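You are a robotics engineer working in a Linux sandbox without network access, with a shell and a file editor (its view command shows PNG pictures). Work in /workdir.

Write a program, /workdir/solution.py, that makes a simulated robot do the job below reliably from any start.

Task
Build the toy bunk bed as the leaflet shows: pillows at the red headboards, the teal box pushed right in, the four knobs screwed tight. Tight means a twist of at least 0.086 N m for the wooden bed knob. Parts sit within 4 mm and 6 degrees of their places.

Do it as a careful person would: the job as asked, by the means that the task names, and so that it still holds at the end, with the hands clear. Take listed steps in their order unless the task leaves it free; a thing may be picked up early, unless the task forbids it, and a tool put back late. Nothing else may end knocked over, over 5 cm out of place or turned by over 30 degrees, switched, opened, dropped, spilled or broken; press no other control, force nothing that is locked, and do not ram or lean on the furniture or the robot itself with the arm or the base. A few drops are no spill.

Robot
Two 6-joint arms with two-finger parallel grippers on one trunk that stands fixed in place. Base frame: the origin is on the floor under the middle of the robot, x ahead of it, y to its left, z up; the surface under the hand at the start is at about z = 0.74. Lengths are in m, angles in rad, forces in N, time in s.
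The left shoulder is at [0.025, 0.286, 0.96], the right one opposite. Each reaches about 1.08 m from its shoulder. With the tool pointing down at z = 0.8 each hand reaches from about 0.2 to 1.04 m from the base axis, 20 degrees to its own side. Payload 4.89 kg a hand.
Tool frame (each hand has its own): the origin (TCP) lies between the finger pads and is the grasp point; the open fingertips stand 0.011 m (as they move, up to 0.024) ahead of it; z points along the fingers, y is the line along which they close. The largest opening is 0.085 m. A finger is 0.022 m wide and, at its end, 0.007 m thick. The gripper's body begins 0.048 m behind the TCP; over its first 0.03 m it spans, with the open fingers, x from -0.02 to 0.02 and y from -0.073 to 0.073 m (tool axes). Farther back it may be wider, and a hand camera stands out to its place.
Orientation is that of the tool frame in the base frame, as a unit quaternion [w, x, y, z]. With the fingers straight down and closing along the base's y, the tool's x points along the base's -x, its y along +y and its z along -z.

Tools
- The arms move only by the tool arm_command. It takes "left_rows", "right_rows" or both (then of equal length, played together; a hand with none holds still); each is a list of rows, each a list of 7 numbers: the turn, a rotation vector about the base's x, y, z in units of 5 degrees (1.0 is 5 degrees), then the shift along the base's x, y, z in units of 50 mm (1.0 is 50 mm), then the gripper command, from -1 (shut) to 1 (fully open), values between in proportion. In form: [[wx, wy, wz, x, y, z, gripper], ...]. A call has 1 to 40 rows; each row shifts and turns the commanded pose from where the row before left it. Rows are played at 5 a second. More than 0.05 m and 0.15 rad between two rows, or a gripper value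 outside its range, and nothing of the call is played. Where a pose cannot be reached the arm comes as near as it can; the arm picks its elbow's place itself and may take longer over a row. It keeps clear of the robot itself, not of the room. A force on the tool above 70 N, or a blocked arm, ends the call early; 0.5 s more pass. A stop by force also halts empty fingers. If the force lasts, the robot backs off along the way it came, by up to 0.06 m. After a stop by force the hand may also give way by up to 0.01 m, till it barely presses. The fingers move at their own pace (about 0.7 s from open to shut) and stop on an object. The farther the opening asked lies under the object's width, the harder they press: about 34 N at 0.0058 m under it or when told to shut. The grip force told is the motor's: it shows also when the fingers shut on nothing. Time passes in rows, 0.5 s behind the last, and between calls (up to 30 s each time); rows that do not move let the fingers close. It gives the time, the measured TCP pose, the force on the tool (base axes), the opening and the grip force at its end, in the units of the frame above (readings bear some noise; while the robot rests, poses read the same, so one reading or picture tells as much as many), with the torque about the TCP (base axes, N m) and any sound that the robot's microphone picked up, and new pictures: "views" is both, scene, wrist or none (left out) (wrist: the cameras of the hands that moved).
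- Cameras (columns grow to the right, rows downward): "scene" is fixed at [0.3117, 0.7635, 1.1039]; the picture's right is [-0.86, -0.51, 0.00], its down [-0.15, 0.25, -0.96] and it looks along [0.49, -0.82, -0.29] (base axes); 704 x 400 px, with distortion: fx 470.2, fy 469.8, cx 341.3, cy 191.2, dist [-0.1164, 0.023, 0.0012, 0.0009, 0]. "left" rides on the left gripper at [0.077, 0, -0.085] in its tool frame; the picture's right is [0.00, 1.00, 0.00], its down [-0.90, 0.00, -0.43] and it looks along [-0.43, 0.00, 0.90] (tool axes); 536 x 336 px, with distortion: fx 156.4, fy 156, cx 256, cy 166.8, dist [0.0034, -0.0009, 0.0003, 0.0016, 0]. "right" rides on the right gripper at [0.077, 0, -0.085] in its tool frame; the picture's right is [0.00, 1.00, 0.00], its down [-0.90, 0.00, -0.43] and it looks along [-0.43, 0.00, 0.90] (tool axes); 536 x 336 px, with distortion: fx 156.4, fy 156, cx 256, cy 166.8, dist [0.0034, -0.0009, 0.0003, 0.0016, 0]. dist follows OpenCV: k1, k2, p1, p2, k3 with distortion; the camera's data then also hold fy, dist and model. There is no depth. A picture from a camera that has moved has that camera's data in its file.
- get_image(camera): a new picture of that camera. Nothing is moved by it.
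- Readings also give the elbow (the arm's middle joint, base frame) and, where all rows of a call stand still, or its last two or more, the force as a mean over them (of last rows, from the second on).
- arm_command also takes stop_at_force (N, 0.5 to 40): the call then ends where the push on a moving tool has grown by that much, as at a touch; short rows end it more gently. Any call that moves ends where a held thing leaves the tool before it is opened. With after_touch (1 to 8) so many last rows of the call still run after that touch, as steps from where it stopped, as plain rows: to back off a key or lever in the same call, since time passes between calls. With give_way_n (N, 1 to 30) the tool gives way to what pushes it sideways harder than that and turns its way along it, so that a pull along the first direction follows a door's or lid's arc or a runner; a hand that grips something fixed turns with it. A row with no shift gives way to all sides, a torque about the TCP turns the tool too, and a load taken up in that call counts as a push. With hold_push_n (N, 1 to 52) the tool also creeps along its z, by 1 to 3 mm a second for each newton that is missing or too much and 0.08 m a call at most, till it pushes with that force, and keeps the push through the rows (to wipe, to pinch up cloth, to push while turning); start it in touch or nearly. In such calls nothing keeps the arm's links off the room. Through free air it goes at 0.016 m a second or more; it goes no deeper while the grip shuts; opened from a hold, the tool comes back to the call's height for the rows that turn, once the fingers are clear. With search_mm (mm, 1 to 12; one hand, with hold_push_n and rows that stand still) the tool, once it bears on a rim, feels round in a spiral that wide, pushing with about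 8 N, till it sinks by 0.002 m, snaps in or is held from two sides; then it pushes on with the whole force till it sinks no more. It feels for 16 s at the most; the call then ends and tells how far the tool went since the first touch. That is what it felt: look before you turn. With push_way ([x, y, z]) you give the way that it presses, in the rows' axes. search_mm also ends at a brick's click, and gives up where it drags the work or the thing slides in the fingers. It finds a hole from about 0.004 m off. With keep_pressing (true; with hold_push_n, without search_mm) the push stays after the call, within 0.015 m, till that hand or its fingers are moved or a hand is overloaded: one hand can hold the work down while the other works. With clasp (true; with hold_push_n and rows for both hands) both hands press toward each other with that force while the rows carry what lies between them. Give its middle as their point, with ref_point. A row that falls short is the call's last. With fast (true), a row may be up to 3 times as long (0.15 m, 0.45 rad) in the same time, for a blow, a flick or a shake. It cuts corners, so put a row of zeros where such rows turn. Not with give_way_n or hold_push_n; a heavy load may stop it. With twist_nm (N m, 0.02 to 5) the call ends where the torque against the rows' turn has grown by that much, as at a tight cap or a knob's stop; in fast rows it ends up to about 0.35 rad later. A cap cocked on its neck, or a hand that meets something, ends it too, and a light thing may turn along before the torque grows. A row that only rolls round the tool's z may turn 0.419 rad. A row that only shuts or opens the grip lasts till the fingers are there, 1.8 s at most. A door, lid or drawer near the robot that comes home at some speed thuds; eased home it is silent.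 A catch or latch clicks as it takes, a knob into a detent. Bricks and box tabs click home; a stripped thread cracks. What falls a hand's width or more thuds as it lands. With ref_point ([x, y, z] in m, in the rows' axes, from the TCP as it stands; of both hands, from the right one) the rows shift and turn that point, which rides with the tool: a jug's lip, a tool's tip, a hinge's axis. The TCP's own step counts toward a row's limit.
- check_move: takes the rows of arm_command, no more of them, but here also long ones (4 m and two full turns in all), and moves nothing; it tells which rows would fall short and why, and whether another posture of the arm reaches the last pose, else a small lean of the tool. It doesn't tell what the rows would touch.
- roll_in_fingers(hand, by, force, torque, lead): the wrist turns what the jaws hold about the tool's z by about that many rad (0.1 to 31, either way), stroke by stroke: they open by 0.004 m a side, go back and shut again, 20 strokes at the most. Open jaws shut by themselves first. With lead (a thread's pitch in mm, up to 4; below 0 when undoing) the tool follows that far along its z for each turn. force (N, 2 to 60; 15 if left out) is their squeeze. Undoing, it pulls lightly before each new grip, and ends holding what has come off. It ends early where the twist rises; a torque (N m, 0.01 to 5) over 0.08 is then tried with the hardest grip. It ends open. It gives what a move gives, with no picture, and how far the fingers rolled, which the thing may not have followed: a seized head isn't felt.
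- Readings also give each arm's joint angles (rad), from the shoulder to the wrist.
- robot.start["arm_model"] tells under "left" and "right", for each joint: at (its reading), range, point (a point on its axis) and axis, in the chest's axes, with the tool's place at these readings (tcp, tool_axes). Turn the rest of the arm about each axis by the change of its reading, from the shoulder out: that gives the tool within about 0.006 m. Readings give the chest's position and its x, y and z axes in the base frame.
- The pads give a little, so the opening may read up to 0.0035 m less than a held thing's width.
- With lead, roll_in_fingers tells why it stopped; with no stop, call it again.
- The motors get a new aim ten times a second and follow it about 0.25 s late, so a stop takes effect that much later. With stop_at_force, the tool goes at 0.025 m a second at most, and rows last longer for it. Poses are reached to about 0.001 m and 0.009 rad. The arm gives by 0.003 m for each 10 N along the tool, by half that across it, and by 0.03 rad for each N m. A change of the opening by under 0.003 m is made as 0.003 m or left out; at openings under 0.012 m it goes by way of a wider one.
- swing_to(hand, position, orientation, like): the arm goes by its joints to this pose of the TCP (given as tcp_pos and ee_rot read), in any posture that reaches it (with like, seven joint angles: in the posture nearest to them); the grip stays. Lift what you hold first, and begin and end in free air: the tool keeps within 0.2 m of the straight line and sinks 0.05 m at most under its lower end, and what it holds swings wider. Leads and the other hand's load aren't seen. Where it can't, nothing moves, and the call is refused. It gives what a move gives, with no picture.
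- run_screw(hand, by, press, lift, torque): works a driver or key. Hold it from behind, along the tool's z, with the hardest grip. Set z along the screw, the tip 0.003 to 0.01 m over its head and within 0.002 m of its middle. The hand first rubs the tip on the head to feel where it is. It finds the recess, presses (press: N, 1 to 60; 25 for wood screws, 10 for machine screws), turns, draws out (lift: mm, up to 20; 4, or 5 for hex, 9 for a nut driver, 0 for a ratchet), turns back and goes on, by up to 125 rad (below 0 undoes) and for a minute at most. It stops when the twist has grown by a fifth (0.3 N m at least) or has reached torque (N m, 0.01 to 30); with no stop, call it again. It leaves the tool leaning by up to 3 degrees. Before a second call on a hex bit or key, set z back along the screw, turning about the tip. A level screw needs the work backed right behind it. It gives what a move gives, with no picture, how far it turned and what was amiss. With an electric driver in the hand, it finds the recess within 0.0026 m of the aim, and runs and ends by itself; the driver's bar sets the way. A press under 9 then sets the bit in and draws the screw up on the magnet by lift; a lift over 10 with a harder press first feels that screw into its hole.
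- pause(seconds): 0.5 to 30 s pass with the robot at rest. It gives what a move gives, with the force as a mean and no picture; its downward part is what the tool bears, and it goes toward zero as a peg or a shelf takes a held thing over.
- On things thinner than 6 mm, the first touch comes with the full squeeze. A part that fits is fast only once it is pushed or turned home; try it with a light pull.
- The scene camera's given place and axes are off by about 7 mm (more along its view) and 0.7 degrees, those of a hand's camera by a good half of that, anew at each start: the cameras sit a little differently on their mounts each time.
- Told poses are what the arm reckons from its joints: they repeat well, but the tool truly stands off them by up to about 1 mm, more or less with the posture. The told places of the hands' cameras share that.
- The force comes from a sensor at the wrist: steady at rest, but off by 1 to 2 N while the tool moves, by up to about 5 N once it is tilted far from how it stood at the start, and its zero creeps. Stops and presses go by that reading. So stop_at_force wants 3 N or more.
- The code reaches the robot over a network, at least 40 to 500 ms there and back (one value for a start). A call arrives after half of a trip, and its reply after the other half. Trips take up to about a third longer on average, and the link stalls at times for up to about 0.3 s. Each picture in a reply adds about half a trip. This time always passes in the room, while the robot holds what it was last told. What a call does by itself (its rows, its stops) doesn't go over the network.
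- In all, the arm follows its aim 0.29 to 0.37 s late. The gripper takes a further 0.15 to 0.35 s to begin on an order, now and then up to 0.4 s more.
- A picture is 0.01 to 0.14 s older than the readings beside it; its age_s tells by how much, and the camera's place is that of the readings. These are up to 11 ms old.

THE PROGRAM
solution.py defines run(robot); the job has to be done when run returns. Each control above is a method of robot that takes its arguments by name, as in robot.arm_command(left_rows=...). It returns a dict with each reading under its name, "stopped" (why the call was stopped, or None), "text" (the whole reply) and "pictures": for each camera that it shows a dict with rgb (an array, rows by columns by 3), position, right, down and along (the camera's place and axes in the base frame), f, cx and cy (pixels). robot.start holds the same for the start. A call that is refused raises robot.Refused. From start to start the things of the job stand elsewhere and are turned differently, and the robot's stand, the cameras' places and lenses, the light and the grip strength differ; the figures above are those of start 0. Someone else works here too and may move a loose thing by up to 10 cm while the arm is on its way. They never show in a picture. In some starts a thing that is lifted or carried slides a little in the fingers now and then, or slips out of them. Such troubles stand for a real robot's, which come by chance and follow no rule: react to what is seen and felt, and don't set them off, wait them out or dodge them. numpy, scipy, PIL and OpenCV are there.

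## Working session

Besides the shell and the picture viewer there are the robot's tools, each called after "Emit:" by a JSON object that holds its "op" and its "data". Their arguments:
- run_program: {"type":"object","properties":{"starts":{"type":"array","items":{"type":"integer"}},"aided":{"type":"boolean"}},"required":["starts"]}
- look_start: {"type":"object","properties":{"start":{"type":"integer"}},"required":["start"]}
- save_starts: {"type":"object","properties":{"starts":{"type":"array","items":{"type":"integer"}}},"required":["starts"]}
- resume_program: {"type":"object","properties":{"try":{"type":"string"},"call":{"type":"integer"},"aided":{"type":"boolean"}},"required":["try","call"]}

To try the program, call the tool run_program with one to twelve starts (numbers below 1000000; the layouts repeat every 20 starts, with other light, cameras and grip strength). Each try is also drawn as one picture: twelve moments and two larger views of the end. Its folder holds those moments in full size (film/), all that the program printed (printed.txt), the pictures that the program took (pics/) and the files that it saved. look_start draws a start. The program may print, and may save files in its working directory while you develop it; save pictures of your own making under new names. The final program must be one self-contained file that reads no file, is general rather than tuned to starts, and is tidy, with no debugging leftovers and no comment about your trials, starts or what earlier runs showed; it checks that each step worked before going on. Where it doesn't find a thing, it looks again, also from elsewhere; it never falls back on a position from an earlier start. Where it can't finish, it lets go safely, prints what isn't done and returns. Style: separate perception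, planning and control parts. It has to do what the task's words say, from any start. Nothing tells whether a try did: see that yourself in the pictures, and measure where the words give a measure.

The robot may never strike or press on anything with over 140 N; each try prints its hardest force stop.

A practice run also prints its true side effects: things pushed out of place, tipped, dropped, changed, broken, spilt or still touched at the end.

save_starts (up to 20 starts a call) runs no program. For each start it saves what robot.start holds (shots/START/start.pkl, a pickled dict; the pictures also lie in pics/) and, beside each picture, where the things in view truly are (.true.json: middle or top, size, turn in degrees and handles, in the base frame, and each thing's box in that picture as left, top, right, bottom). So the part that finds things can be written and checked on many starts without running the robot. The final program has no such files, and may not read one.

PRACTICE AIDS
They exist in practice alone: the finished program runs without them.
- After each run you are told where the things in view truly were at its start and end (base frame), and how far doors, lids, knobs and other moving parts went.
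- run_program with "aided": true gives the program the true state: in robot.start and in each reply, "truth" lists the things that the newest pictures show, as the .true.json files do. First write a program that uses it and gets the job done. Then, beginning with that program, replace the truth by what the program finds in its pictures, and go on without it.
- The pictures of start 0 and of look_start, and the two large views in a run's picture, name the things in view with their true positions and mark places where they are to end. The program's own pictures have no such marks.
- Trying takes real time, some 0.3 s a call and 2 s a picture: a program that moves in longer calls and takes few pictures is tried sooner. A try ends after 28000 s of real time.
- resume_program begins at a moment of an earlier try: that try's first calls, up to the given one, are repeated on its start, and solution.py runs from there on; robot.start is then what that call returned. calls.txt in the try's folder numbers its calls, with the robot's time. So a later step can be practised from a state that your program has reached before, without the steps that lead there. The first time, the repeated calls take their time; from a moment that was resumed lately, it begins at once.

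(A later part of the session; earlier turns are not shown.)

```bash
cd /workdir && cat src/45_finder.py src/50_arm.py
```

```text
# ======================================================================================
# Perception: finding things and following them
# ======================================================================================

@dataclass(order=True)
class Match:
    likeness: float
    pose: np.ndarray = field(compare=False)


class Finder:
    """Brings the scene into line with what views show."""

    def __init__(self, scene):
        self.scene = scene
        self.calibrated = False

    def guesses(self, kind, views, count=1, near=None, toppled=False, but=()):
        """Poses in which the views may show a thing of a kind."""
        evidence = Evidence(views, [thing for thing in self.scene.things if thing not in but])
        heights = np.round((self.scene.heights(*but) - TABLE_HEIGHT) / MM)
        wanted = (self.scene.unknown < 0.02).astype(np.uint8)
        if near is not None:
            wanted &= cv2.circle(0 * wanted, cells(near).astype(int), round(0.15 / CELL), 1, -1)
        step = np.clip(0.4 / kind.shape.radius, 2, 30)
        if toppled:
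            ways = [(rest, np.arange(0, 360, step)) for rest in kind.rests[0 if kind.peg else 1:]]
        elif kind.peg:
            yaws = yaw_of(self.scene.the(RACK).pose) + np.arange(0, 360 / kind.turns, 90)
            ways = [(raised(kind.rests[0], -kind.peg * MM), yaws)]
        else:
            ways = [(kind.rests[0], np.arange(0, 360 / kind.turns, step))]
        levels = [level for level, area in zip(*np.unique(heights[wanted > 0], return_counts=True))
                  if area * CELL ** 2 > 0.002 and ((toppled or level >= kind.peg) if kind.pinches else level == 0)]
        guesses = []
        for rest, yaws in ways:
            pattern = template(kind.shape, rest)
            for level in levels:
                region = cv2.dilate((heights == level).astype(np.uint8), disc(0.008)) & wanted
                found = evidence.guesses(pattern, yaws, TABLE_HEIGHT + level * MM, region, count + 2)
                guesses += [(score, place @ rest) for score, place in found]
        guesses = sorted(guesses, key=lambda guess: -guess[0])[:2 * count + (8 if toppled else 2)]
        return [pose for score, pose in guesses if score > max(0.03, 0.4 * guesses[0][0])]

    def match(self, shape, pose, views, leeway, but=(), anchor=None):
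        """Fits a guessed pose to the nearest views, with that leeway about its middle or in an anchor's frame."""
        middle, others = transform(pose, shape.middle), self.scene.bodies(*but)
        views = sorted((view for view in views if view.shows(middle)), key=lambda v: norm(v.pose[:3, 3] - middle))[:4]
        freedoms = [(Freedom(*leeway), frame(middle) if anchor is None else anchor)]
        fit([Sighting(shape, pose, view, others, freedoms) for view in views], (5, 4, 3, 2), (2, 1.5))
        pose = carried_by(freedoms, pose)
        return Match(likeness(shape, pose, views, others), pose)

    def matches(self, kind, views, count=1, near=None, toppled=False, but=()):
        """Fitted guesses that don't lie inside known things, the best first."""
        found = [self.match(kind.shape, pose, views, TUMBLED if toppled else FLAT, but)
                 for pose in self.guesses(kind, views, count, near, toppled, but)]
        found = [match for match in found if not self.occupied(kind.shape, match.pose, but)]
        if found and kind.turns == 1:
            found.append(self.match(kind.shape, max(found).pose @ turn(Z, 180), views, FLAT, but))
            leaning = self.match(kind.shape, max(found).pose, views, TUMBLED, but)
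            if tilt_of(leaning.pose) > 2 and leaning.likeness > max(found).likeness + 0.04 and self.calibrated:
                found.append(leaning)
        return (match for match in sorted(found, reverse=True) if not self.occupied(kind.shape, match.pose, but))

    def occupied(self, shape, pose, but=()):
        points = transform(pose, (shape.skin[0] - 1.5 * MM * shape.skin[1])[:200])
        points = points[points[:, 2] > shape.bottom(pose) + 4 * MM]
        return any((body.gap(transform(inverse(place), points)) < 0).mean() > 0.2
                   for body, place in self.scene.bodies(*but))

    def discover(self, kind, views, count=1, least=SEEN):
        """Looks for things of a kind till that many are known, and tells whether they are."""
        missing = count - len(self.scene.of_kind(kind))
        for match in islice(self.matches(kind, views, missing), missing) if missing else ():
            if match.likeness > least:
                self.scene.things.append(Thing(kind, match.pose))
        return len(self.scene.of_kind(kind)) == count

    def take_stock(self, views):
        """Finds the whole kit anew and learns how the cameras sit; gives the names of what is missing."""
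        self.scene.things.clear()
        missing = [kind.name for kind in (LOWER_BUNK, RACK) if not self.discover(kind, views, least=0.05)]
        if not missing:
            self.calibrate(views, (10, 8, 6, 4), (4, 3, 2))
            self.scene.things.clear()
            missing = [kind.name for kind in (RACK, PLAIN_BOARD) if not self.discover(kind, views, least=SEEN / 2)]
        if not missing:
            missing = [kind.name for kind, count in KIT.items() if not self.discover(kind, views, count)]
            self.calibrate(views, (3, 2, 1.5, 1.5))
        return missing

    def calibrate(self, views, *rounds):
        """Fits how the cameras sit on the hands, together with the poses of all things."""
        mounts = {view.camera: Freedom((4, 4, 8), 0.6) for view in views}
        freedoms = {thing: Freedom(*FLAT) for thing in self.scene.things}
        fit([Sighting(thing.shape, thing.pose, view, self.scene.bodies(thing),
                      [(freedom, frame(thing.middle)), (mounts[view.camera], view.pose)])
             for thing, freedom in freedoms.items() for view in views], *rounds)
        for thing, freedom in freedoms.items():
            thing.pose = freedom.about(frame(thing.middle)) @ thing.pose
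        for camera, mount in mounts.items():
            camera.correction = camera.correction @ inverse(mount.motion)
        self.calibrated = True

    def best_match(self, thing, views, anywhere=False):
        """Where the views show a known thing: where it was, or else nearby or anywhere, upright or toppled."""
        group, kind = self.scene.group(thing), thing.kind
        if len(group) > 1:
            solids = [solid.at(inverse(thing.pose) @ part.pose) for part in group for solid in part.shape.solids]
            kind = Kind(kind.name, Shape(solids), kind.pinches)
        standing = thing.kind in (LOWER_BUNK, RACK, PLAIN_BOARD) and tilt_of(thing.pose) < 1
        best = self.match(kind.shape, thing.pose, views, FLAT if standing else TRACKED, group)
        to_beat = best.likeness + 0.05
        for toppled in (False, True)[:1 if len(group) > 1 else 2]:
            if best.likeness < SURE or anywhere:
                for match in self.matches(kind, views, 1, None if anywhere else thing.middle, toppled, group):
                    merit = match.likeness - 0.04 * (kind.misfit(match.pose, thing.pose)[1] > 100)
                    if merit > to_beat:
                        best, to_beat = match, merit
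                to_beat += 0.03
        return best

    def locate(self, thing, views, anywhere=False):
        """Notes where a known thing is now, and tells whether the views show it."""
        best = self.best_match(thing, views, anywhere)
        if best.likeness > SEEN:
            self.scene.move(thing, best.pose)
        return best.likeness > SEEN

    def strayed(self, thing, views):
        """Whether the views plainly show a fitted part away from its place; if so, that is noted."""
        there = self.likeness(thing, views)
        if there > SEEN:
            return False
        best = self.best_match(thing, views)
        away = best.likeness > max(SEEN, there) + 0.15 and thing.kind.misfit(best.pose, thing.pose)[0] > 4
        if away:
            self.scene.move(thing, best.pose)
        return away

    def likeness(self, thing, views, change=np.eye(4)):
        return likeness(thing.shape, thing.pose @ change, views, self.scene.bodies(thing))

    def align(self, thing, views, leeway, anchor):
        """Fits a part, which may move so far in the anchor's frame, together with the bed. The first view rules."""
        bed = self.scene.the(LOWER_BUNK)
        chains = {thing: [(Freedom(*leeway), anchor)]}
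        if thing is not bed:
            whole = Freedom((4, 4, 0.1), (0.05, 0.05, 3)), frame(bed.middle)
            chains[bed] = [whole]
            for part in self.scene.of_kind(UPPER_BUNK):
                if part.base and part is not thing:
                    chains[part] = [(Freedom((0.7, 0.7, 0.2), (0.1, 0.1, 0.4)), frame(part.middle)), whole]
        sightings = []
        for view in views:
            arm_error = Freedom(0.02, 0.01) if view is views[0] else Freedom(0.8, 0.1)
            sightings += [Sighting(part.shape, part.pose, view, self.scene.bodies(part), chain + [(arm_error, view.pose)])
                          for part, chain in chains.items()]
        fit(sightings)
        poses = {part: carried_by(chain, part.pose) for part, chain in chains.items()}
        for part in sorted(poses, key=lambda member: member is not bed):
            self.scene.move(part, poses[part])

    def follow_load(self, thing, views, grip):
        """Fits how a part sits in the fingers, whose pads meet it at the grip frame, and tells whether it shows."""
        sags = abs(transform(inverse(grip), thing.middle)[1]) > 0.03
        leeway = (3, 0.3, 3), (3 if sags else 0.4, 4, 0.4)
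        believed = thing.pose
        self.align(thing, views, leeway, grip)
        best = Match(self.likeness(thing, views) + 0.05, thing.pose)
        if best.likeness < SURE:
            for across, out, swing in product((0, -6, 6), (0, 8), (0, -8, 8, -18, 18, -30, 30)):
                pose = grip @ shift(across, 0, out) @ turn(Y, swing) @ inverse(grip) @ believed
                best = max(best, self.match(thing.shape, pose, views, leeway, [thing], grip))
            thing.pose = best.pose
            self.align(thing, views, leeway, grip)
        return self.likeness(thing, views) > SEEN / 2

    def follow_drawer(self, thing, views, step):
        """Fits how far a part stands out of its place along its runners, and tells whether it shows."""
        seat, leeway = self.scene.seat(step), ((0.7, 5, 0.1), (0.1, 0.1, 1.5))
        thing.pose = max(self.match(thing.shape, seat @ shift(y=-out), views, leeway, [thing], seat)
                         for out in range(0, 60, 6)).pose
        self.align(thing, views, leeway, thing.pose)
        return self.likeness(thing, views) > SEEN / 2
# ======================================================================================
# Planning: the arms' reach
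# ======================================================================================

FINGERS_DOWN = turn(Y, 180)
ROLL_LIMIT = 172


def hand_pose(position, heading=0.0, pitch=0.0):
    """A tool pose whose camera looks along a heading; pitch tips the fingers that way from straight down."""
    return frame(position) @ turn(Z, heading) @ turn(Y, -pitch) @ FINGERS_DOWN


@dataclass
class Posture:
    angles: np.ndarray      # swing of the shoulder, pitch and lean of the wrist, roll of the tool (degrees)
    elbow: float            # bend of the elbow (degrees)
    chain: np.ndarray       # shoulder, elbow, three wrist points and the hand's root
    easy: bool              # whether the arm can take it with room to spare

    @staticmethod
    def orientation(angles):
        swing, pitch, lean, roll = angles
        return turn(Z, swing) @ turn(Y, pitch) @ turn(X, lean) @ turn(Z, roll) @ FINGERS_DOWN

    def spine(self):
        """Points along the forearm and the wrist."""
        return np.vstack([np.linspace(a, b, 6) for a, b in zip(self.chain[1:], self.chain[2:])])


class Kinematics:
    """One arm's inverse kinematics, elbow up and wrist down."""

    def __init__(self, start, side):
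        chest = frame(start["chest position"], np.array(start["chest axes"]).T)
        model = start["arm_model"][side]
        base, _, _, elbow, wrist, knuckle, flange = transform(chest, model["point"])
        lateral = chest[:3, :3] @ model["axis"][1]
        tool_z = chest[:3, :3] @ np.array(model["tool_axes"])[2]
        centre = flange + tool_z * (tool_z @ (knuckle - flange))
        self.base = base
        self.upper_arm, self.forearm = norm(elbow - base), norm(wrist - elbow)
        self.offset, self.wrist = lateral @ (knuckle - base), norm(centre - knuckle)
        self.hand = norm(transform(chest, model["tcp"]) - centre)

    def solve(self, pose):
        """The posture that comes nearest to a tool pose."""
        centre = pose[:3, 3] - self.hand * pose[:3, 2]
        across = centre - self.base
        swing = np.degrees(np.arctan2(across[1], across[0]) - np.arcsin(self.offset / max(norm(across[:2]), 0.22)))
        wrist_turn = (turn(Z, -swing) @ pose @ FINGERS_DOWN)[:3, :3]
        pitch, lean, roll = np.degrees([np.arctan2(wrist_turn[0, 2], wrist_turn[2, 2]),
                                        np.arcsin(np.clip(-wrist_turn[1, 2], -1, 1)),
                                        np.arctan2(wrist_turn[1, 0], wrist_turn[1, 1])])
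        outward, lateral = turn(Z, swing)[:3, :2].T
        knuckle = centre - self.wrist * (turn(Z, swing) @ turn(Y, pitch))[:3, 0]
        wrist = knuckle - self.offset * lateral
        out, up = outward @ (wrist - self.base), wrist[2] - self.base[2]
        a, b = self.upper_arm, self.forearm
        bend = np.arccos(np.clip((out * out + up * up - a * a - b * b) / (2 * a * b), -1, 1))
        shoulder = np.arctan2(out, up) - np.arctan2(b * np.sin(bend), a + b * np.cos(bend))
        fold = np.degrees(shoulder + bend) - pitch
        easy = (norm(across[:2]) > 0.22 and 18 < np.degrees(bend) < 152 and 25 < fold < 203
                and abs(lean) < 72 and abs(roll) < ROLL_LIMIT)
        elbow = self.base + a * (np.sin(shoulder) * outward + np.cos(shoulder) * Z)
        chain = np.array([self.base, elbow, wrist, knuckle, centre, centre + 0.06 * pose[:3, 2]])
        return Posture(np.array([swing, pitch, lean, roll]), float(np.degrees(bend)), chain, easy)

    def reaches(self, pose):
        return self.solve(pose).easy

    def roll(self, pose):
        return self.solve(pose).angles[3]

    def limb(self, pose):
        """Points along the forearm, the wrist and the hand, and at its camera."""
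        return np.vstack([self.solve(pose).spine(), transform(pose, [(0, 0, 0), (0, 0, -0.08), (0.05, 0, -0.09)])])

    def path(self, start, goal, stride=0.04, stride_degrees=7.0):
        """Poses along a straight line, turning the way the wrist can."""
        first, last = self.solve(start), self.solve(goal)
        by_joints = norm(last.angles - first.angles) > 20
        sweep = np.abs(last.angles - first.angles).sum() if by_joints else degrees_between(start, goal)
        count = int(max(1, np.ceil(distance(start, goal) / stride), np.ceil(sweep / stride_degrees)))
        poses = []
        for share in np.arange(1, count + 1) / count:
            if by_joints:
                rotation = Posture.orientation(first.angles + share * (last.angles - first.angles))
            else:
                rotation = spin(share * rotvec_between(start, goal)) @ start
            poses.append(frame(start[:3, 3] + share * (goal[:3, 3] - start[:3, 3]), rotation[:3, :3]))
        return poses
```

```bash
cd /workdir && cat src/60_planner.py src/70_arms.py
```

```text
# ======================================================================================
# Planning: grasps, routes, viewpoints and places
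# ======================================================================================

HOVER = 0.07                # how high above a grasp the hand stops to look
SURVEY_HEIGHT = 1.02
LOOKING_PLACES = [(0.6, 0.05), (0.45, -0.06), (0.76, 0.16), (0.45, 0.16), (0.76, -0.06)]    # they cover the arms' reach
STEEPEST = 62               # the tool's largest tilt from straight down (degrees)
BOX_LANE = (-85.5, -40.5)   # how far out of its place the box is set down, and let go (mm)

# Ever tighter ways to fit a hand in: extra opening (mm), room around its body (mm), and what that costs.
SQUEEZES = [(14, 10, 0.0), (10, 5, 0.6), (6, 1.5, 1.8)]


@dataclass
class Grasp:
    tool: np.ndarray        # the tool's pose in the part's frame
    reach: float            # how far ahead of the TCP the pads meet the part
    width: float            # mm
    cost: float


@dataclass
class Transfer:
    hand: object
    grasp: Grasp
    goal: np.ndarray        # the part's pose at the end
    opening: float = 0.0    # mm, on the way to the part


def steepness(tool):
    return 180 - tilt_of(tool)


def letting_go(width):
    """The opening (mm) that frees a part of that width."""
    return max(width + 8, 15)


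def grasps(kind, pose):
    """The ways to take a thing that lies at a pose, with the pads off what it lies on."""
    for rank, pinch in enumerate(kind.pinches):
        point, tip = np.array(pinch.point) * MM, finger_reach(pinch.width * MM)
        reach = tip - pinch.bite * MM
        pad_ends = np.array(list(product(span(11 * MM), span((pinch.width / 2 + 7.5) * MM), [tip])))
        lowest = max(kind.shape.bottom(pose) + 1.8 * MM, transform(pose, point)[2] - (pinch.bite + 1) * MM
                     - abs(pose[2, :3] @ pinch.axis) * pad_ends[:, 1].max())
        ahead = X if pinch.axis[2] else -Z
        for closing, swing in product((pinch.axis, -pinch.axis), range(0, 360, 15)):
            axes = np.column_stack([np.cross(closing, ahead), closing, ahead])
            tool = pose @ frame(point, axes) @ turn(Y, swing) @ frame(-reach * Z)
            if steepness(tool) < STEEPEST:
                tool = inverse(pose) @ raised(tool, max(0, lowest - transform(tool, pad_ends)[:, 2].min()))
                across, _, along = transform(inverse(tool), point)
                if abs(across) < 10 * MM and along < tip + 1.5 * MM:
                    yield Grasp(tool, reach, pinch.width, 0 if kind.round else 0.5 * (rank // (kind.turns // 4 + 1)))


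class Planner:
    def __init__(self, scene, hands):
        self.scene, self.hands = scene, hands

    def unknown_heights(self):
        """What isn't table may rise steeply from its edge."""
        return TABLE_HEIGHT + np.minimum(2.5 * self.scene.unknown, 0.24)

    def skyline(self, margin, *but):
        return cv2.dilate(np.maximum(self.scene.heights(*but), self.unknown_heights()), disc(margin))

    def cloud(self, *but):
        """Points on all other things."""
        return np.vstack([transform(pose, np.vstack([shape.skin[0], shape.corners]))
                          for shape, pose in self.scene.bodies(*but)])

    def fits(self, tool, opening, cloud, room):
        """Whether the hand can come straight down to a pose, with so many millimetres of room around its body."""
        gripper = gripper_shape(round(opening))
        corners = transform(tool, gripper.points)
        if (corners[:, 2] < read_map(self.unknown_heights(), corners) + 0.5 * MM).any():
            return False
        near = (cloud > corners.min(0) - 0.012).all(1) & (cloud[:, :2] < corners[:, :2].max(0) + 0.012).all(1)
        points = transform(inverse(tool), cloud[near])
        return not any(solid.sweeps(points, tool[2, :3], (0.5 if index < 4 else room) * MM)
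                       for index, solid in enumerate(gripper.solids))

    @staticmethod
    def strain(hand, tool, skyline):
        """How awkward a tool pose is for an arm; infinite if it is out of reach."""
        posture = hand.kinematics.solve(tool)
        spine = posture.spine()
        if not posture.easy or (spine[:, 2] < read_map(skyline, spine) + 0.055).any():
            return np.inf
        _, pitch, lean, roll = posture.angles
        across = max(0, -hand.sign * posture.chain[4, 1])
        return ((steepness(tool) / 30) ** 2 + abs(lean) / 90 + max(0, pitch) / 90 + (roll / 200) ** 2
                + max(0, 45 - posture.elbow) / 30 + 2 * across)

    def transfer(self, thing, goals, start=None, steepest=STEEPEST, slide=np.eye(4)):
        """The best way to bring a thing to one of the goal poses, and on by a slide, in one grasp; or None."""
        start = thing.pose if start is None else start
        skyline, options = self.skyline(0.05, thing), []
        for grasp in grasps(thing.kind, start):
            wanted = [goal for goal in goals if steepness(goal @ grasp.tool) < steepest]
            for hand in self.hands if wanted else ():
                crossing = max(0, hand.sign * (wanted[0][1, 3] - start[1, 3]))
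                cost = grasp.cost + 8 * crossing + self.strain(hand, start @ grasp.tool, skyline)
                if cost < np.inf:
                    options += [(cost + self.strain(hand, goal @ grasp.tool, skyline), Transfer(hand, grasp, goal))
                                for goal in wanted]
        others, own = self.cloud(thing), transform(start, thing.shape.skin[0])
        best, least = None, np.inf
        for cost, plan in sorted(options, key=lambda option: option[0]):
            take, leave = start @ plan.grasp.tool, plan.goal @ plan.grasp.tool
            ends = [(tool, letting_go(plan.grasp.width)) for tool in (leave, plan.goal @ slide @ plan.grasp.tool)]
            for slack, room, extra in SQUEEZES:
                plan.opening = min(plan.grasp.width + slack, 85)
                if (cost + extra < least and self.fits(take, plan.opening, own, 1)
                        and all(self.fits(tool, opening, others, room) for tool, opening in [(take, plan.opening)] + ends)):
                    route = self.route(plan.hand, raised(take, HOVER), raised(leave, HOVER), thing, inverse(plan.grasp.tool))
                    if all(plan.hand.kinematics.reaches(tool) for tool in route):
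                        best, least = plan, cost + extra
                    break
        return best

    def stopover(self, thing, goals, **wishes):
        """A transfer to a free spot that leaves a thing lying better for being brought to the goals; or None."""
        spot, steps = self.free_spot(thing), []
        for rest, yaw in product(thing.kind.rests[1:-1] if thing.kind.peg else thing.kind.rests[:-1], range(0, 360, 45)):
            plan = self.transfer(thing, [spot @ turn(Z, yaw) @ rest])
            if plan and self.transfer(thing, goals, start=plan.goal, **wishes):
                return plan
            if plan and tilt_of(plan.goal) < tilt_of(thing.pose) - 20:
                steps.append(plan)
        lying = frame(-thing.middle * (1, 1, 0) - thing.shape.bottom(thing.pose) * Z) @ thing.pose
        return steps[0] if steps else self.transfer(thing, [spot @ turn(Z, yaw) @ lying for yaw in (-90, -45, 45, 90)])

    def route(self, hand, start, goal, load=None, hold=None):
        """Tool poses that lead up, across over everything, and down to the goal."""
        skyline, points = self.skyline(0.028, load), gripper_shape(85).points
        if load:
            points = np.vstack([points, transform(hold, np.vstack([load.shape.skin[0][:150], load.shape.corners]))])
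        across = [start] + hand.kinematics.path(start, goal)
        spots = np.array([transform(tool, points) for tool in across])
        heights = np.array([tool[2, 3] for tool in across])
        needed = heights + np.maximum((read_map(skyline, spots) + 0.025 - spots[..., 2]).max(1), 0)
        order = np.arange(len(needed))
        needed = (needed - 0.027 * np.abs(order[:, None] - order)).max(1)
        needed = np.minimum(np.maximum.accumulate(needed), np.maximum.accumulate(needed[::-1])[::-1])
        across = [raised(tool, lift) for tool, lift in zip(across, needed - heights)]
        return hand.kinematics.path(start, across[0]) + across + across[-1:] + hand.kinematics.path(across[-1], goal)

    def lookout(self, hand, point, busy=()):
        """A pose from which a hand watches a point from its own side, clear of the other's (hand, pose) pairs."""
        skyline = self.skyline(0.02)
        taken = [other.kinematics.limb(tool) for other, tool in busy]
        for reach, lift, bearing in product((0.27, 0.33, 0.42), (0.22, 0.28), (25, 10, -5, 45, -25)):
            tool = (frame((*point[:2], TABLE_HEIGHT + lift)) @ turn(Z, hand.sign * bearing) @ frame(hand.sign * reach * Y)
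                    @ turn(X, -18 * hand.sign) @ FINGERS_DOWN)
            corners = transform(tool, gripper_shape(15).points)
            if (hand.kinematics.reaches(tool) and tool[0, 3] > 0.28 and read_map(self.scene.unknown, tool[:3, 3]) < 0.05
                    and (corners[:, 2] > read_map(skyline, corners) + 0.01).all()
                    and all(norm(hand.kinematics.limb(tool)[:, None] - limb, axis=2).min() > 0.17 for limb in taken)):
                return tool
        return hand.home

    def survey(self, point):
        """Sets of poses from which both hands look at the surroundings of a point from all sides."""
        x, y = np.clip(point[:2], (0.45, -0.06), (0.76, 0.16))
        for ahead, aside, heading, pitch in ((-0.1, 0.2, 0, 15), (0, 0.2, -90, 0), (0.06, 0.2, 0, -15), (0, 0.18, 90, -8)):
            poses = {}
            for hand in self.hands:
                tool = hand_pose((x + ahead, y + hand.sign * aside, SURVEY_HEIGHT), hand.sign * heading, pitch)
                nearer = (moved(tool, -back * X) for back in np.arange(0, 0.3, 0.02))
                poses[hand] = next((pose for pose in nearer if hand.kinematics.reaches(pose)), hand.home)
            yield poses

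    def clearance(self, *but):
        """A map of the distance to the nearest thing or edge of the table."""
        free = (self.scene.heights(*but) < TABLE_HEIGHT + MM) & (self.scene.unknown == 0)
        return CELL * cv2.distanceTransform(free.astype(np.uint8), cv2.DIST_L2, 5)

    def building_site(self):
        """A pose for the lower bunk that both hands reach, its front to the robot, with room for sliding the box in."""
        clearance = self.clearance(*self.scene.group(self.scene.the(LOWER_BUNK)))
        needed = np.array([(x, y, 0) for x in range(-95, 96, 19) for y in (-60, 0, 43)]
                          + [(x, y, 0) for x in (-75, -5) for y in (-85, -110)]) * MM

        def merit(site):
            room = read_map(clearance, transform(site, needed)).min()
            return min(room, 0.06) - 0.1 * norm(site[:2, 3] - (0.52, 0.03))

        return max((frame((x, y, TABLE_HEIGHT)) @ turn(Z, -90)
                    for x in np.arange(0.41, 0.7, 0.01) for y in np.arange(-0.15, 0.2, 0.01)), key=merit)

    def free_spot(self, thing):
        """An open place on the table, in easy reach and not far from a thing."""
        spots = np.array(list(product(np.arange(0.38, 0.8, 0.01), np.arange(-0.3, 0.35, 0.01), [TABLE_HEIGHT])))
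        merit = (np.minimum(read_map(self.clearance(thing), spots), thing.shape.radius + 0.05)
                 - 0.3 * (read_map(self.skyline(0.14, thing), spots) - TABLE_HEIGHT)
                 - 0.05 * norm(spots - thing.middle, axis=1))
        return frame(spots[merit.argmax()])
# ======================================================================================
# Control: the arms
# ======================================================================================

MOST_ROWS = 40
EMPTY = 3.0                 # shut fingers with a smaller opening (mm) hold nothing


class Trouble(Exception):
    """Something didn't go as meant; the step may be tried again after a look around."""


class Hand:
    def __init__(self, start, side):
        self.side, self.sign = side, 1 if side == "left" else -1
        self.kinematics, self.camera = Kinematics(start, side), Camera()
        self.asked_opening = 85.0
        self.load = self.grasp = None
        self.hold = np.eye(4)           # the load's pose in the tool frame
        self.read(start)
        self.home = self.pose

    def read(self, reply):
        w, *xyz = reply[f"{self.side}_ee_rot"]
        self.pose = frame(reply[f"{self.side}_tcp_pos"], Rotation.from_quat([*xyz, w]).as_matrix())
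        self.twist = reply[f"{self.side}_wrist_torque"][2]
        self.opening = reply[f"{self.side}_opening"] / MM
        if self.load:
            self.load.pose = self.pose @ self.hold

    def tool_for(self, pose):
        """The tool pose that puts the load at a pose."""
        return pose @ inverse(self.hold)

    def rows(self, path):
        return [[*map(float, np.degrees(rotvec_between(a, b)) / 5), *map(float, (b - a)[:3, 3] / 0.05),
                 float(self.asked_opening / 42.5 - 1)] for a, b in zip([self.pose] + path, path)]

    def unload(self):
        thing, self.load = self.load, None
        thing.carried = False
        return thing


class Arms:
    def __init__(self, robot):
        self.robot = robot
        self.hands = [Hand(robot.start, side) for side in ("left", "right")]

    def other(self, hand):
        return self.hands[hand is self.hands[0]]

    def look(self, *hands):
        blockers = [(gripper_shape(round(np.clip(hand.opening, 0, 85))), hand.pose) for hand in self.hands]
        return [View(self.robot.get_image(camera=hand.side)["pictures"][hand.side], hand.camera, blockers)
                for hand in hands or self.hands]

    def play(self, paths, **options):
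        """Moves hands through their lists of poses together; gives the reason if that is cut short."""
        length = max(map(len, paths.values()))
        rows = {f"{hand.side}_rows": hand.rows(path + path[-1:] * (length - len(path))) for hand, path in paths.items()}
        for first in range(0, length, MOST_ROWS):
            try:
                reply = self.robot.arm_command(**{name: part[first:first + MOST_ROWS] for name, part in rows.items()},
                                               **options)
            except self.robot.Refused as refusal:
                raise Trouble(f"a move was refused: {refusal}") from refusal
            for hand in self.hands:
                hand.read(reply)
                if hand.load and hand.opening < EMPTY:
                    raise Trouble(f"the {hand.load.kind.name} slipped out of the fingers")
            if reply["stopped"]:
                return reply["stopped"]
        return None

    def follow(self, paths):
        """Moves hands through free air and lets them come to rest."""
        stopped = self.play({hand: path + path[-1:] for hand, path in paths.items()})
        if stopped:
            raise Trouble(f"a move was stopped: {stopped}")
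        for hand, path in paths.items():
            if distance(hand.pose, path[-1]) > 0.012:
                raise Trouble(f"the {hand.side} hand fell short")

    def move(self, hand, goal):
        self.follow({hand: hand.kinematics.path(hand.pose, goal)})

    def feel(self, hand, goal, force=5, stride=0.005):
        """Moves slowly till the goal or a touch, and tells whether the way was free."""
        return not self.play({hand: hand.kinematics.path(hand.pose, goal, stride, 3) + [goal]}, stop_at_force=force)

    def grip(self, hand, opening):
        hand.asked_opening = opening
        for _ in range(3):
            before = hand.opening
            if abs(before - opening) > 2:
                self.play({hand: [hand.pose]})
            if opening == 0 and abs(hand.opening - before) < 0.5:
                break
```

```bash
cd /workdir && cat src/80_builder.py
```

```text
# ======================================================================================
# Control: building the bed
# ======================================================================================

TRIES = 6                   # for each step
IN_PLACE = (3.0, 5.0)       # the largest misfit (mm, degrees) that passes
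THREAD_LEAD = 1.25 * MM
THREAD_LENGTH = 8.0         # mm
STROKE_END = 155            # the wrist's roll at either end of a stroke (degrees)
SNUG, TIGHT = 0.045, 0.13   # N m: the twist that tells that a knob bears, and the twist it is given


class Builder:
    def __init__(self, robot):
        self.arms, self.scene = Arms(robot), Scene()
        self.finder, self.planner = Finder(self.scene), Planner(self.scene, self.arms.hands)
        self.done = {}          # step: the thing fitted in it

    # ---- the job ----

    def build(self):
        self.take_stock()
        tries = Counter()
        while self.undone():
            step = self.undone()[0]
            tries[step] += 1
            if tries[step] > TRIES:
                raise Trouble(f"the {step.name} could not be fitted")
            thing = self.choose(step)
            try:
                self.carry_out(step, thing)
                if not self.undone():
                    self.inspect()
            except Trouble as trouble:
                print(f"{step.name}: {trouble}; looking again")
                self.recover(thing)

    def undone(self):
        return [step for step in LEAFLET if step not in self.done]

    def choose(self, step):
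        """The loose thing of a step's kind that lies nearest to its place."""
        loose = [thing for thing in self.scene.of_kind(step.kind) if thing not in self.done.values()]
        return min(loose, key=lambda thing: distance(thing.pose, self.scene.seat(step)))

    def carry_out(self, step, thing):
        skills = {LOWER_BUNK: self.set_up_bunk, BOX: self.slide_box_in, KNOB: self.screw_knob_on}
        skills.get(step.kind, self.plug_in)(step, thing)
        self.done[step] = thing
        print(f"{step.name}: done")

    def inspect(self):
        """Looks the finished bed over; steps whose part has left its place become undone."""
        step = next(step for step in LEAFLET if step.kind is BOX)
        self.push_box_home(step, self.done[step])
        self.review(self.survey(self.scene.the(LOWER_BUNK).middle))

    def recover(self, thing):
        """Empties the hands and finds everything again, above all this thing."""
        with suppress(Trouble):
            self.let_go()
            for point in (thing.middle, *LOOKING_PLACES):
                views = self.survey(point)
                self.review(views, thing)
                if thing in self.done.values() or self.finder.locate(thing, views, anywhere=True):
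                    return

    def review(self, views, *but):
        """Follows whatever has moved."""
        for thing in self.scene.things:
            if not thing.base and thing not in but:
                self.finder.locate(thing, views)
        for step, thing in list(self.done.items()):
            if thing.base and self.finder.strayed(thing, views):
                print(f"{step.name}: it has left its place")
                thing.base = None
                del self.done[step]

    def let_go(self):
        """Sets down what the hands still hold, and lifts them clear."""
        for hand in self.arms.hands:
            if hand.load and hand.opening >= EMPTY:
                with suppress(Trouble):
                    self.put_aside(hand)
            if hand.load:
                thing = hand.unload()
                thing.pose = raised(thing.pose, TABLE_HEIGHT - thing.shape.bottom(thing.pose))
            if hand.asked_opening == 0:
                self.arms.grip(hand, min(letting_go(hand.opening), 85))
            self.rise(hand)

    def rise(self, hand):
        """Lifts a hand above everything, as far as its arm reaches."""
        lift = SURVEY_HEIGHT + 0.1 * np.sin(np.radians(steepness(hand.pose))) ** 2 - hand.pose[2, 3]
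        path = hand.kinematics.path(hand.pose, raised(hand.pose, max(lift, 0)), 0.03)
        self.arms.play({hand: [hand.pose, *takewhile(hand.kinematics.reaches, path)]})

    # ---- looking ----

    def take_stock(self):
        views = self.arms.look()
        views += self.visit({hand: hand_pose((0.5, 0.035 + hand.sign * 0.185, 1.08), 0, 12) for hand in self.arms.hands})
        self.finder.discover(LOWER_BUNK, views, least=0.05)
        for point in [thing.middle for thing in self.scene.things] + LOOKING_PLACES:
            closer = self.survey(point)
            missing = self.finder.take_stock(closer)
            views += closer
            if not missing:
                self.scene.note_table(views)
                return
        raise Trouble(f"not found: {', '.join(missing)}")

    def survey(self, point):
        for hand in self.arms.hands:
            self.rise(hand)
        return [view for poses in self.planner.survey(point) for view in self.visit(poses)]

    def visit(self, poses):
        self.arms.play({hand: hand.kinematics.path(hand.pose, pose) + [pose] for hand, pose in poses.items()})
        return self.arms.look()

    def look_at_bed(self, hand):
        """Views from this hand and the other; if the bed has been shifted, it is followed."""
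        views, bed = self.arms.look(hand, self.arms.other(hand)), self.scene.the(LOWER_BUNK)
        if not bed.carried and not self.finder.locate(bed, views):
            raise Trouble("the bed isn't where it was")
        return views

    def check_load(self, hand, views):
        """Sees how the load sits in the fingers."""
        if not self.finder.follow_load(hand.load, views, hand.pose @ frame(hand.grasp.reach * Z)):
            raise Trouble(f"the {hand.load.kind.name} doesn't show in the fingers")
        hand.hold = inverse(hand.pose) @ hand.load.pose

    def confirm(self, step, thing, hand):
        """Checks that a thing which has been let go sits in its place, and notes it as a part of the bed."""
        views = self.look_at_bed(hand)
        self.finder.align(thing, views, (2, 2), frame(thing.middle))
        misfit = step.kind.misfit(thing.pose, self.scene.seat(step))
        if self.finder.likeness(thing, views) < SEEN / 2 or (misfit > IN_PLACE).any():
            raise Trouble(f"it doesn't sit in its place ({misfit[0]:.1f} mm, {misfit[1]:.1f} degrees)")
        thing.base, thing.pose = self.scene.the(step.base), self.place_for(step, thing)

    def place_for(self, step, thing):
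        """The step's place, turned the way that is nearest to how the thing is."""
        return step.kind.turned_like(self.scene.seat(step), thing.pose)

    def places(self, step):
        return [self.scene.seat(step) @ symmetry for symmetry in step.kind.symmetries]

    # ---- taking and setting down ----

    def travel(self, hand, goal):
        if distance(hand.pose, goal) > 0.003 or degrees_between(hand.pose, goal) > 1:
            self.arms.follow({hand: self.planner.route(hand, hand.pose, goal, hand.load, hand.hold)})

    def make_way(self, hand, point, poses):
        """Has the other hand watch a point, out of the way of this hand's poses."""
        watcher = self.arms.other(hand)
        lookout = self.planner.lookout(watcher, point, [(hand, pose) for pose in poses])
        if hand.sign * (hand.pose[1, 3] - lookout[1, 3]) < 0.22:
            self.travel(hand, self.planner.lookout(hand, point, [(watcher, lookout), (watcher, watcher.pose)]))
        self.travel(watcher, lookout)
        self.arms.grip(watcher, 15)

    def fetch(self, thing, goals, **wishes):
        """Takes a thing so that it can be brought to one of the goals, regrasping it on the table if need be."""
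        for _ in range(6):
            plan = self.planner.transfer(thing, goals, **wishes)
            stopover = None if plan else self.planner.stopover(thing, goals, **wishes)
            if not plan and not stopover:
                raise Trouble(f"no hand can take the {thing.kind.name} as it lies")
            if self.pick(thing, plan or stopover):
                if plan:
                    return plan
                self.set_down(stopover.hand, stopover.goal)
        raise Trouble(f"the {thing.kind.name} could not be taken")

    def pick(self, thing, plan):
        """Takes a thing as planned and lifts it; or tells that it has moved, so that a new plan is needed."""
        hand, planned, tool = plan.hand, thing.pose, plan.grasp.tool
        self.make_way(hand, (plan.goal @ tool)[:3, 3], [planned @ tool, plan.goal @ tool])
        self.travel(hand, raised(planned @ tool, HOVER))
        self.arms.grip(hand, plan.opening)
        for _ in range(2):
            if not self.finder.locate(thing, self.arms.look(hand)):
                raise Trouble(f"the {thing.kind.name} isn't where it was")
            if (thing.kind.misfit(thing.pose, planned) > (6, 10)).any():
                self.arms.feel(hand, raised(planned @ tool, HOVER), 10)
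                return False
            thing.pose = thing.kind.turned_like(thing.pose, planned)
            if not self.arms.feel(hand, thing.pose @ tool) and distance(hand.pose, thing.pose @ tool) > 3 * MM:
                raise Trouble(f"the fingers met something on their way to the {thing.kind.name}")
        self.arms.grip(hand, 0)
        if abs(hand.opening - plan.grasp.width) > 4:
            raise Trouble(f"the fingers didn't close on the {thing.kind.name}")
        hand.load, hand.grasp, hand.hold = thing, plan.grasp, inverse(tool)
        thing.carried = True
        if not self.arms.feel(hand, raised(hand.pose, (thing.kind.peg + 15) * MM), 20):
            raise Trouble(f"the {thing.kind.name} didn't come free")
        return True

    def release(self, hand):
        thing = hand.unload()
        self.arms.grip(hand, min(letting_go(hand.opening), 85))
        self.arms.feel(hand, raised(hand.pose, 0.045), 10)
        return thing

    def set_down(self, hand, goal):
        """Sets the load on the table at a pose."""
        self.travel(hand, hand.tool_for(raised(goal, 0.03)))
        self.check_load(hand, self.arms.look(hand, self.arms.other(hand)))
        self.arms.feel(hand, hand.tool_for(raised(goal, 0.008)))
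        self.arms.feel(hand, hand.tool_for(raised(goal, -0.002)), 4, 0.002)
        thing = self.release(hand)
        thing.pose = goal
        if not self.finder.locate(thing, self.arms.look()):
            raise Trouble(f"the {thing.kind.name} didn't stay where it was set down")

    def put_aside(self, hand):
        """Lowers the load on to a free spot however it hangs."""
        self.arms.grip(hand, 0)
        self.arms.feel(hand, raised(hand.pose, 0.035), 20)
        thing, spot = hand.load, self.planner.free_spot(hand.load)
        low = moved(hand.pose, (*(spot[:2, 3] - thing.middle[:2]), TABLE_HEIGHT - thing.shape.bottom(thing.pose)))
        self.make_way(hand, spot[:3, 3], [low])
        self.travel(hand, raised(low, 0.06))
        self.arms.feel(hand, raised(low, -0.03), 4)
        self.release(hand)

    def insert(self, step, plan, short=0.0):
        """Brings the load into its place, or so many millimetres short of it, and keeps hold of it."""
        hand, thing = plan.hand, plan.hand.load

        def above(mm):
            return hand.tool_for(raised(self.place_for(step, thing), mm * MM))

        self.travel(hand, hand.tool_for(raised(plan.goal, (step.depth + 30) * MM)))
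        for attempt in range(3):
            for gap in (6, 3):
                self.check_load(hand, self.look_at_bed(hand))
                if norm((above(0) - hand.pose)[:2, 3]) > 0.012:
                    self.make_way(hand, above(0)[:3, 3], [above(0)])
                    self.travel(hand, above(step.depth + 20))
                self.arms.feel(hand, above(step.depth + gap))
            self.press_down(hand, above(short), step.depth - short, searching=attempt > 0)
            self.check_load(hand, self.look_at_bed(hand))
            if (step.kind.misfit(thing.pose, raised(self.scene.seat(step), short * MM)) < IN_PLACE).all():
                return
            self.arms.feel(hand, raised(hand.pose, above(step.depth + 15)[2, 3] - hand.pose[2, 3]), 20)
        raise Trouble("it doesn't go in")

    def press_down(self, hand, goal, depth, searching):
        """Lowers the tool to a goal, pushing harder where it sticks, and at last feeling around for the hole."""
        def stuck():
            return hand.pose[2, 3] - goal[2, 3] > 2 * MM

        for force in (4, 8, 12):
            if self.arms.feel(hand, raised(goal, -MM), force, 0.003 if depth > 8 else 0.002) or not stuck():
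                return
        if searching:
            self.arms.play({hand: [hand.pose] * 5}, hold_push_n=10, search_mm=3, push_way=[0, 0, -1])
            self.arms.play({hand: [raised(hand.pose, 2 * MM)]})

    # ---- the steps ----

    def set_up_bunk(self, step, thing):
        site = self.planner.building_site()
        plan = self.fetch(thing, [site])
        self.set_down(plan.hand, site)
        if (step.kind.misfit(thing.pose, site) > (20, 10)).any():
            raise Trouble("it doesn't stand where the bed is to be built")

    def plug_in(self, step, thing):
        plan = self.fetch(thing, self.places(step))
        self.insert(step, plan)
        self.release(plan.hand)
        self.confirm(step, thing, plan.hand)

    def slide_box_in(self, step, thing):
        """Sets the box down before its opening, slides it half in, and pushes it home by its knob."""
        out, half_in = BOX_LANE
        if (step.kind.misfit(thing.pose, self.scene.seat(step) @ shift(y=half_in / 2)) > (-half_in * 0.7, 8)).any():
            plan = self.fetch(thing, [self.scene.seat(step) @ shift(y=out)], slide=shift(y=half_in - out))
            hand = plan.hand

            def at(y, z):
                return hand.tool_for(self.scene.seat(step) @ shift(0, y, z))

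            self.travel(hand, at(out, 30))
            for height in (12, 6):
                views = self.look_at_bed(hand)
                self.check_load(hand, views)
                if norm((at(out, 0) - hand.pose)[:2, 3]) > 0.012:
                    self.travel(hand, at(out, 25))
                self.arms.feel(hand, at(out, height))
            if self.finder.likeness(thing, views, turn(Z, 180)) > self.finder.likeness(thing, views) + 0.08:
                hand.hold = hand.hold @ turn(Z, 180)
                raise Trouble("its knob points inward")
            self.arms.feel(hand, at(out, 0.8), 4, 0.002)
            self.arms.feel(hand, moved(hand.pose, (at(half_in, 0) - at(out, 0))[:3, 3]), 6, 0.004)
            self.release(hand)
        self.push_box_home(step, thing)

    def push_box_home(self, step, thing):
        """Pushes the box's knob with shut fingers till the box is seen to be right in."""
        hand = min(self.arms.hands, key=lambda each: distance(each.pose, thing.pose))

        def pusher(out, up=0):
            return self.scene.seat(step) @ hand_pose(np.array([0, -65 - out, 29 + up]) * MM, 90, 25)

        def gap():
            return -(inverse(self.scene.seat(step)) @ thing.pose)[1, 3] / MM

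        self.make_way(hand, pusher(0)[:3, 3], [pusher(0)])
        for _ in range(4):
            self.travel(hand, pusher(gap() + 15, 45))
            self.arms.grip(hand, 0)
            if not self.finder.follow_drawer(thing, self.look_at_bed(hand), step):
                thing.base = None
                self.done.pop(step, None)
                raise Trouble("the box doesn't show in its opening")
            if gap() < 1.5:
                thing.base = self.scene.the(step.base)
                return
            for goal in (pusher(gap() + 12, 30), pusher(gap() + 12), pusher(-2.5), pusher(12)):
                self.arms.feel(hand, goal, 8, 0.004)
            thing.pose = self.scene.seat(step)
        raise Trouble("the box doesn't go right in")

    def screw_knob_on(self, step, thing):
        offset = (inverse(self.scene.seat(step)) @ thing.pose)[:3, 3] / MM
        started = norm(offset[:2]) < 3 and abs(offset[2]) < THREAD_LENGTH + 1.5 and tilt_of(thing.pose) < 10
        if started:
            thing.pose = raised(self.scene.seat(step), offset[2] * MM)
            hand = min(self.arms.hands, key=lambda each: distance(each.pose, thing.pose))
            over = Screwing(self.arms, hand, thing).tool(STROKE_END)
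            self.make_way(hand, thing.middle, [over])
            self.travel(hand, raised(over, 0.04))
            self.arms.grip(hand, 34)
            self.arms.feel(hand, over)
            self.arms.grip(hand, 0)
        else:
            plan = self.fetch(thing, self.places(step)[::3], steepest=6)
            hand = plan.hand
            plan.goal = min(self.places(step), key=lambda place: abs(hand.kinematics.roll(hand.tool_for(place)) - 135))
            self.insert(step, plan, THREAD_LENGTH)
            hand.unload()
        Screwing(self.arms, hand, thing).run()
        self.arms.grip(hand, 32)
        self.arms.feel(hand, raised(hand.pose, 0.045), 10)
        self.look_at_bed(hand)
        thing.pose = self.scene.seat(step)
        self.confirm(step, thing, hand)


class Screwing:
    """Turns a knob that the fingers hold on its dowel, stroke by stroke, till it is tight."""

    def __init__(self, arms, hand, knob):
        self.arms, self.hand, self.knob = arms, hand, knob

    def tool(self, roll):
        """The upright tool pose around the knob with the wrist at a roll."""
        pinch = KNOB.pinches[0]
        tool = hand_pose(transform(self.knob.pose, np.array(pinch.point) * MM)
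                         + (finger_reach(pinch.width * MM) - pinch.bite * MM) * Z)
        return tool @ turn(Z, self.hand.kinematics.roll(tool) - roll)

    def room(self):
        """The degrees that are left of a stroke."""
        return self.hand.kinematics.roll(self.hand.pose) + STROKE_END

    def turn(self, degrees, step, **options):
        """Turns clockwise about the knob's axis, sinking with the thread; gives the reason if that is cut short."""
        before, axis = self.room(), frame(self.knob.pose[:3, 3] if step <= 8 else self.hand.pose[:3, 3])
        angles = np.linspace(0, degrees, int(np.ceil(degrees / step)) + 1)[1:]
        path = [raised(axis @ turn(Z, -angle) @ inverse(axis) @ self.hand.pose, -THREAD_LEAD * angle / 360)
                for angle in angles]
        stopped = self.arms.play({self.hand: path}, **options)
        self.knob.pose = raised(self.knob.pose, -THREAD_LEAD * (before - self.room()) / 360)
        return stopped

    def regrip(self):
        hand = self.hand
        self.arms.grip(hand, 31)
        back = 2 * STROKE_END - self.room()
        self.arms.play({hand: [hand.pose @ turn(Z, -angle) for angle in np.linspace(0, back, int(back / 22) + 2)[1:]]})
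        self.arms.play({hand: hand.kinematics.path(hand.pose, self.tool(STROKE_END))})
        self.arms.grip(hand, 0)
        if abs(hand.opening - 2 * KNOB_RADIUS) > 3:
            raise Trouble("the knob isn't on its dowel")

    def run(self):
        self.turn(self.room(), 8, twist_nm=SNUG)
        for _ in range(14):
            if self.room() < 30:
                self.regrip()
            if (self.turn(self.room(), 15, twist_nm=SNUG) or self.hand.twist > SNUG) and self.tighten():
                return
        raise Trouble("the knob doesn't get tight")

    def tighten(self):
        """Turns on by small steps while the twist rises, and tells whether the knob got tight."""
        twists = [0.0]
        while len(twists) < 30 and (len(twists) < 10 or max(twists[-3:]) > SNUG):
            if self.room() < 0:
                self.regrip()
            self.turn(4, 2)
            twists.append(self.hand.twist)
            if min(twists[-2:]) > TIGHT:
                return True
        return np.median(twists[-7:]) > 0.8 * TIGHT


def run(robot):
    builder = Builder(robot)
    try:
        builder.build()
        print("The bunk bed is built.")
    except Trouble as trouble:
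        print(f"Giving up: {trouble}. Not done: {', '.join(step.name for step in builder.undone())}.")
    finally:
        with suppress(Trouble):
            builder.let_go()
```

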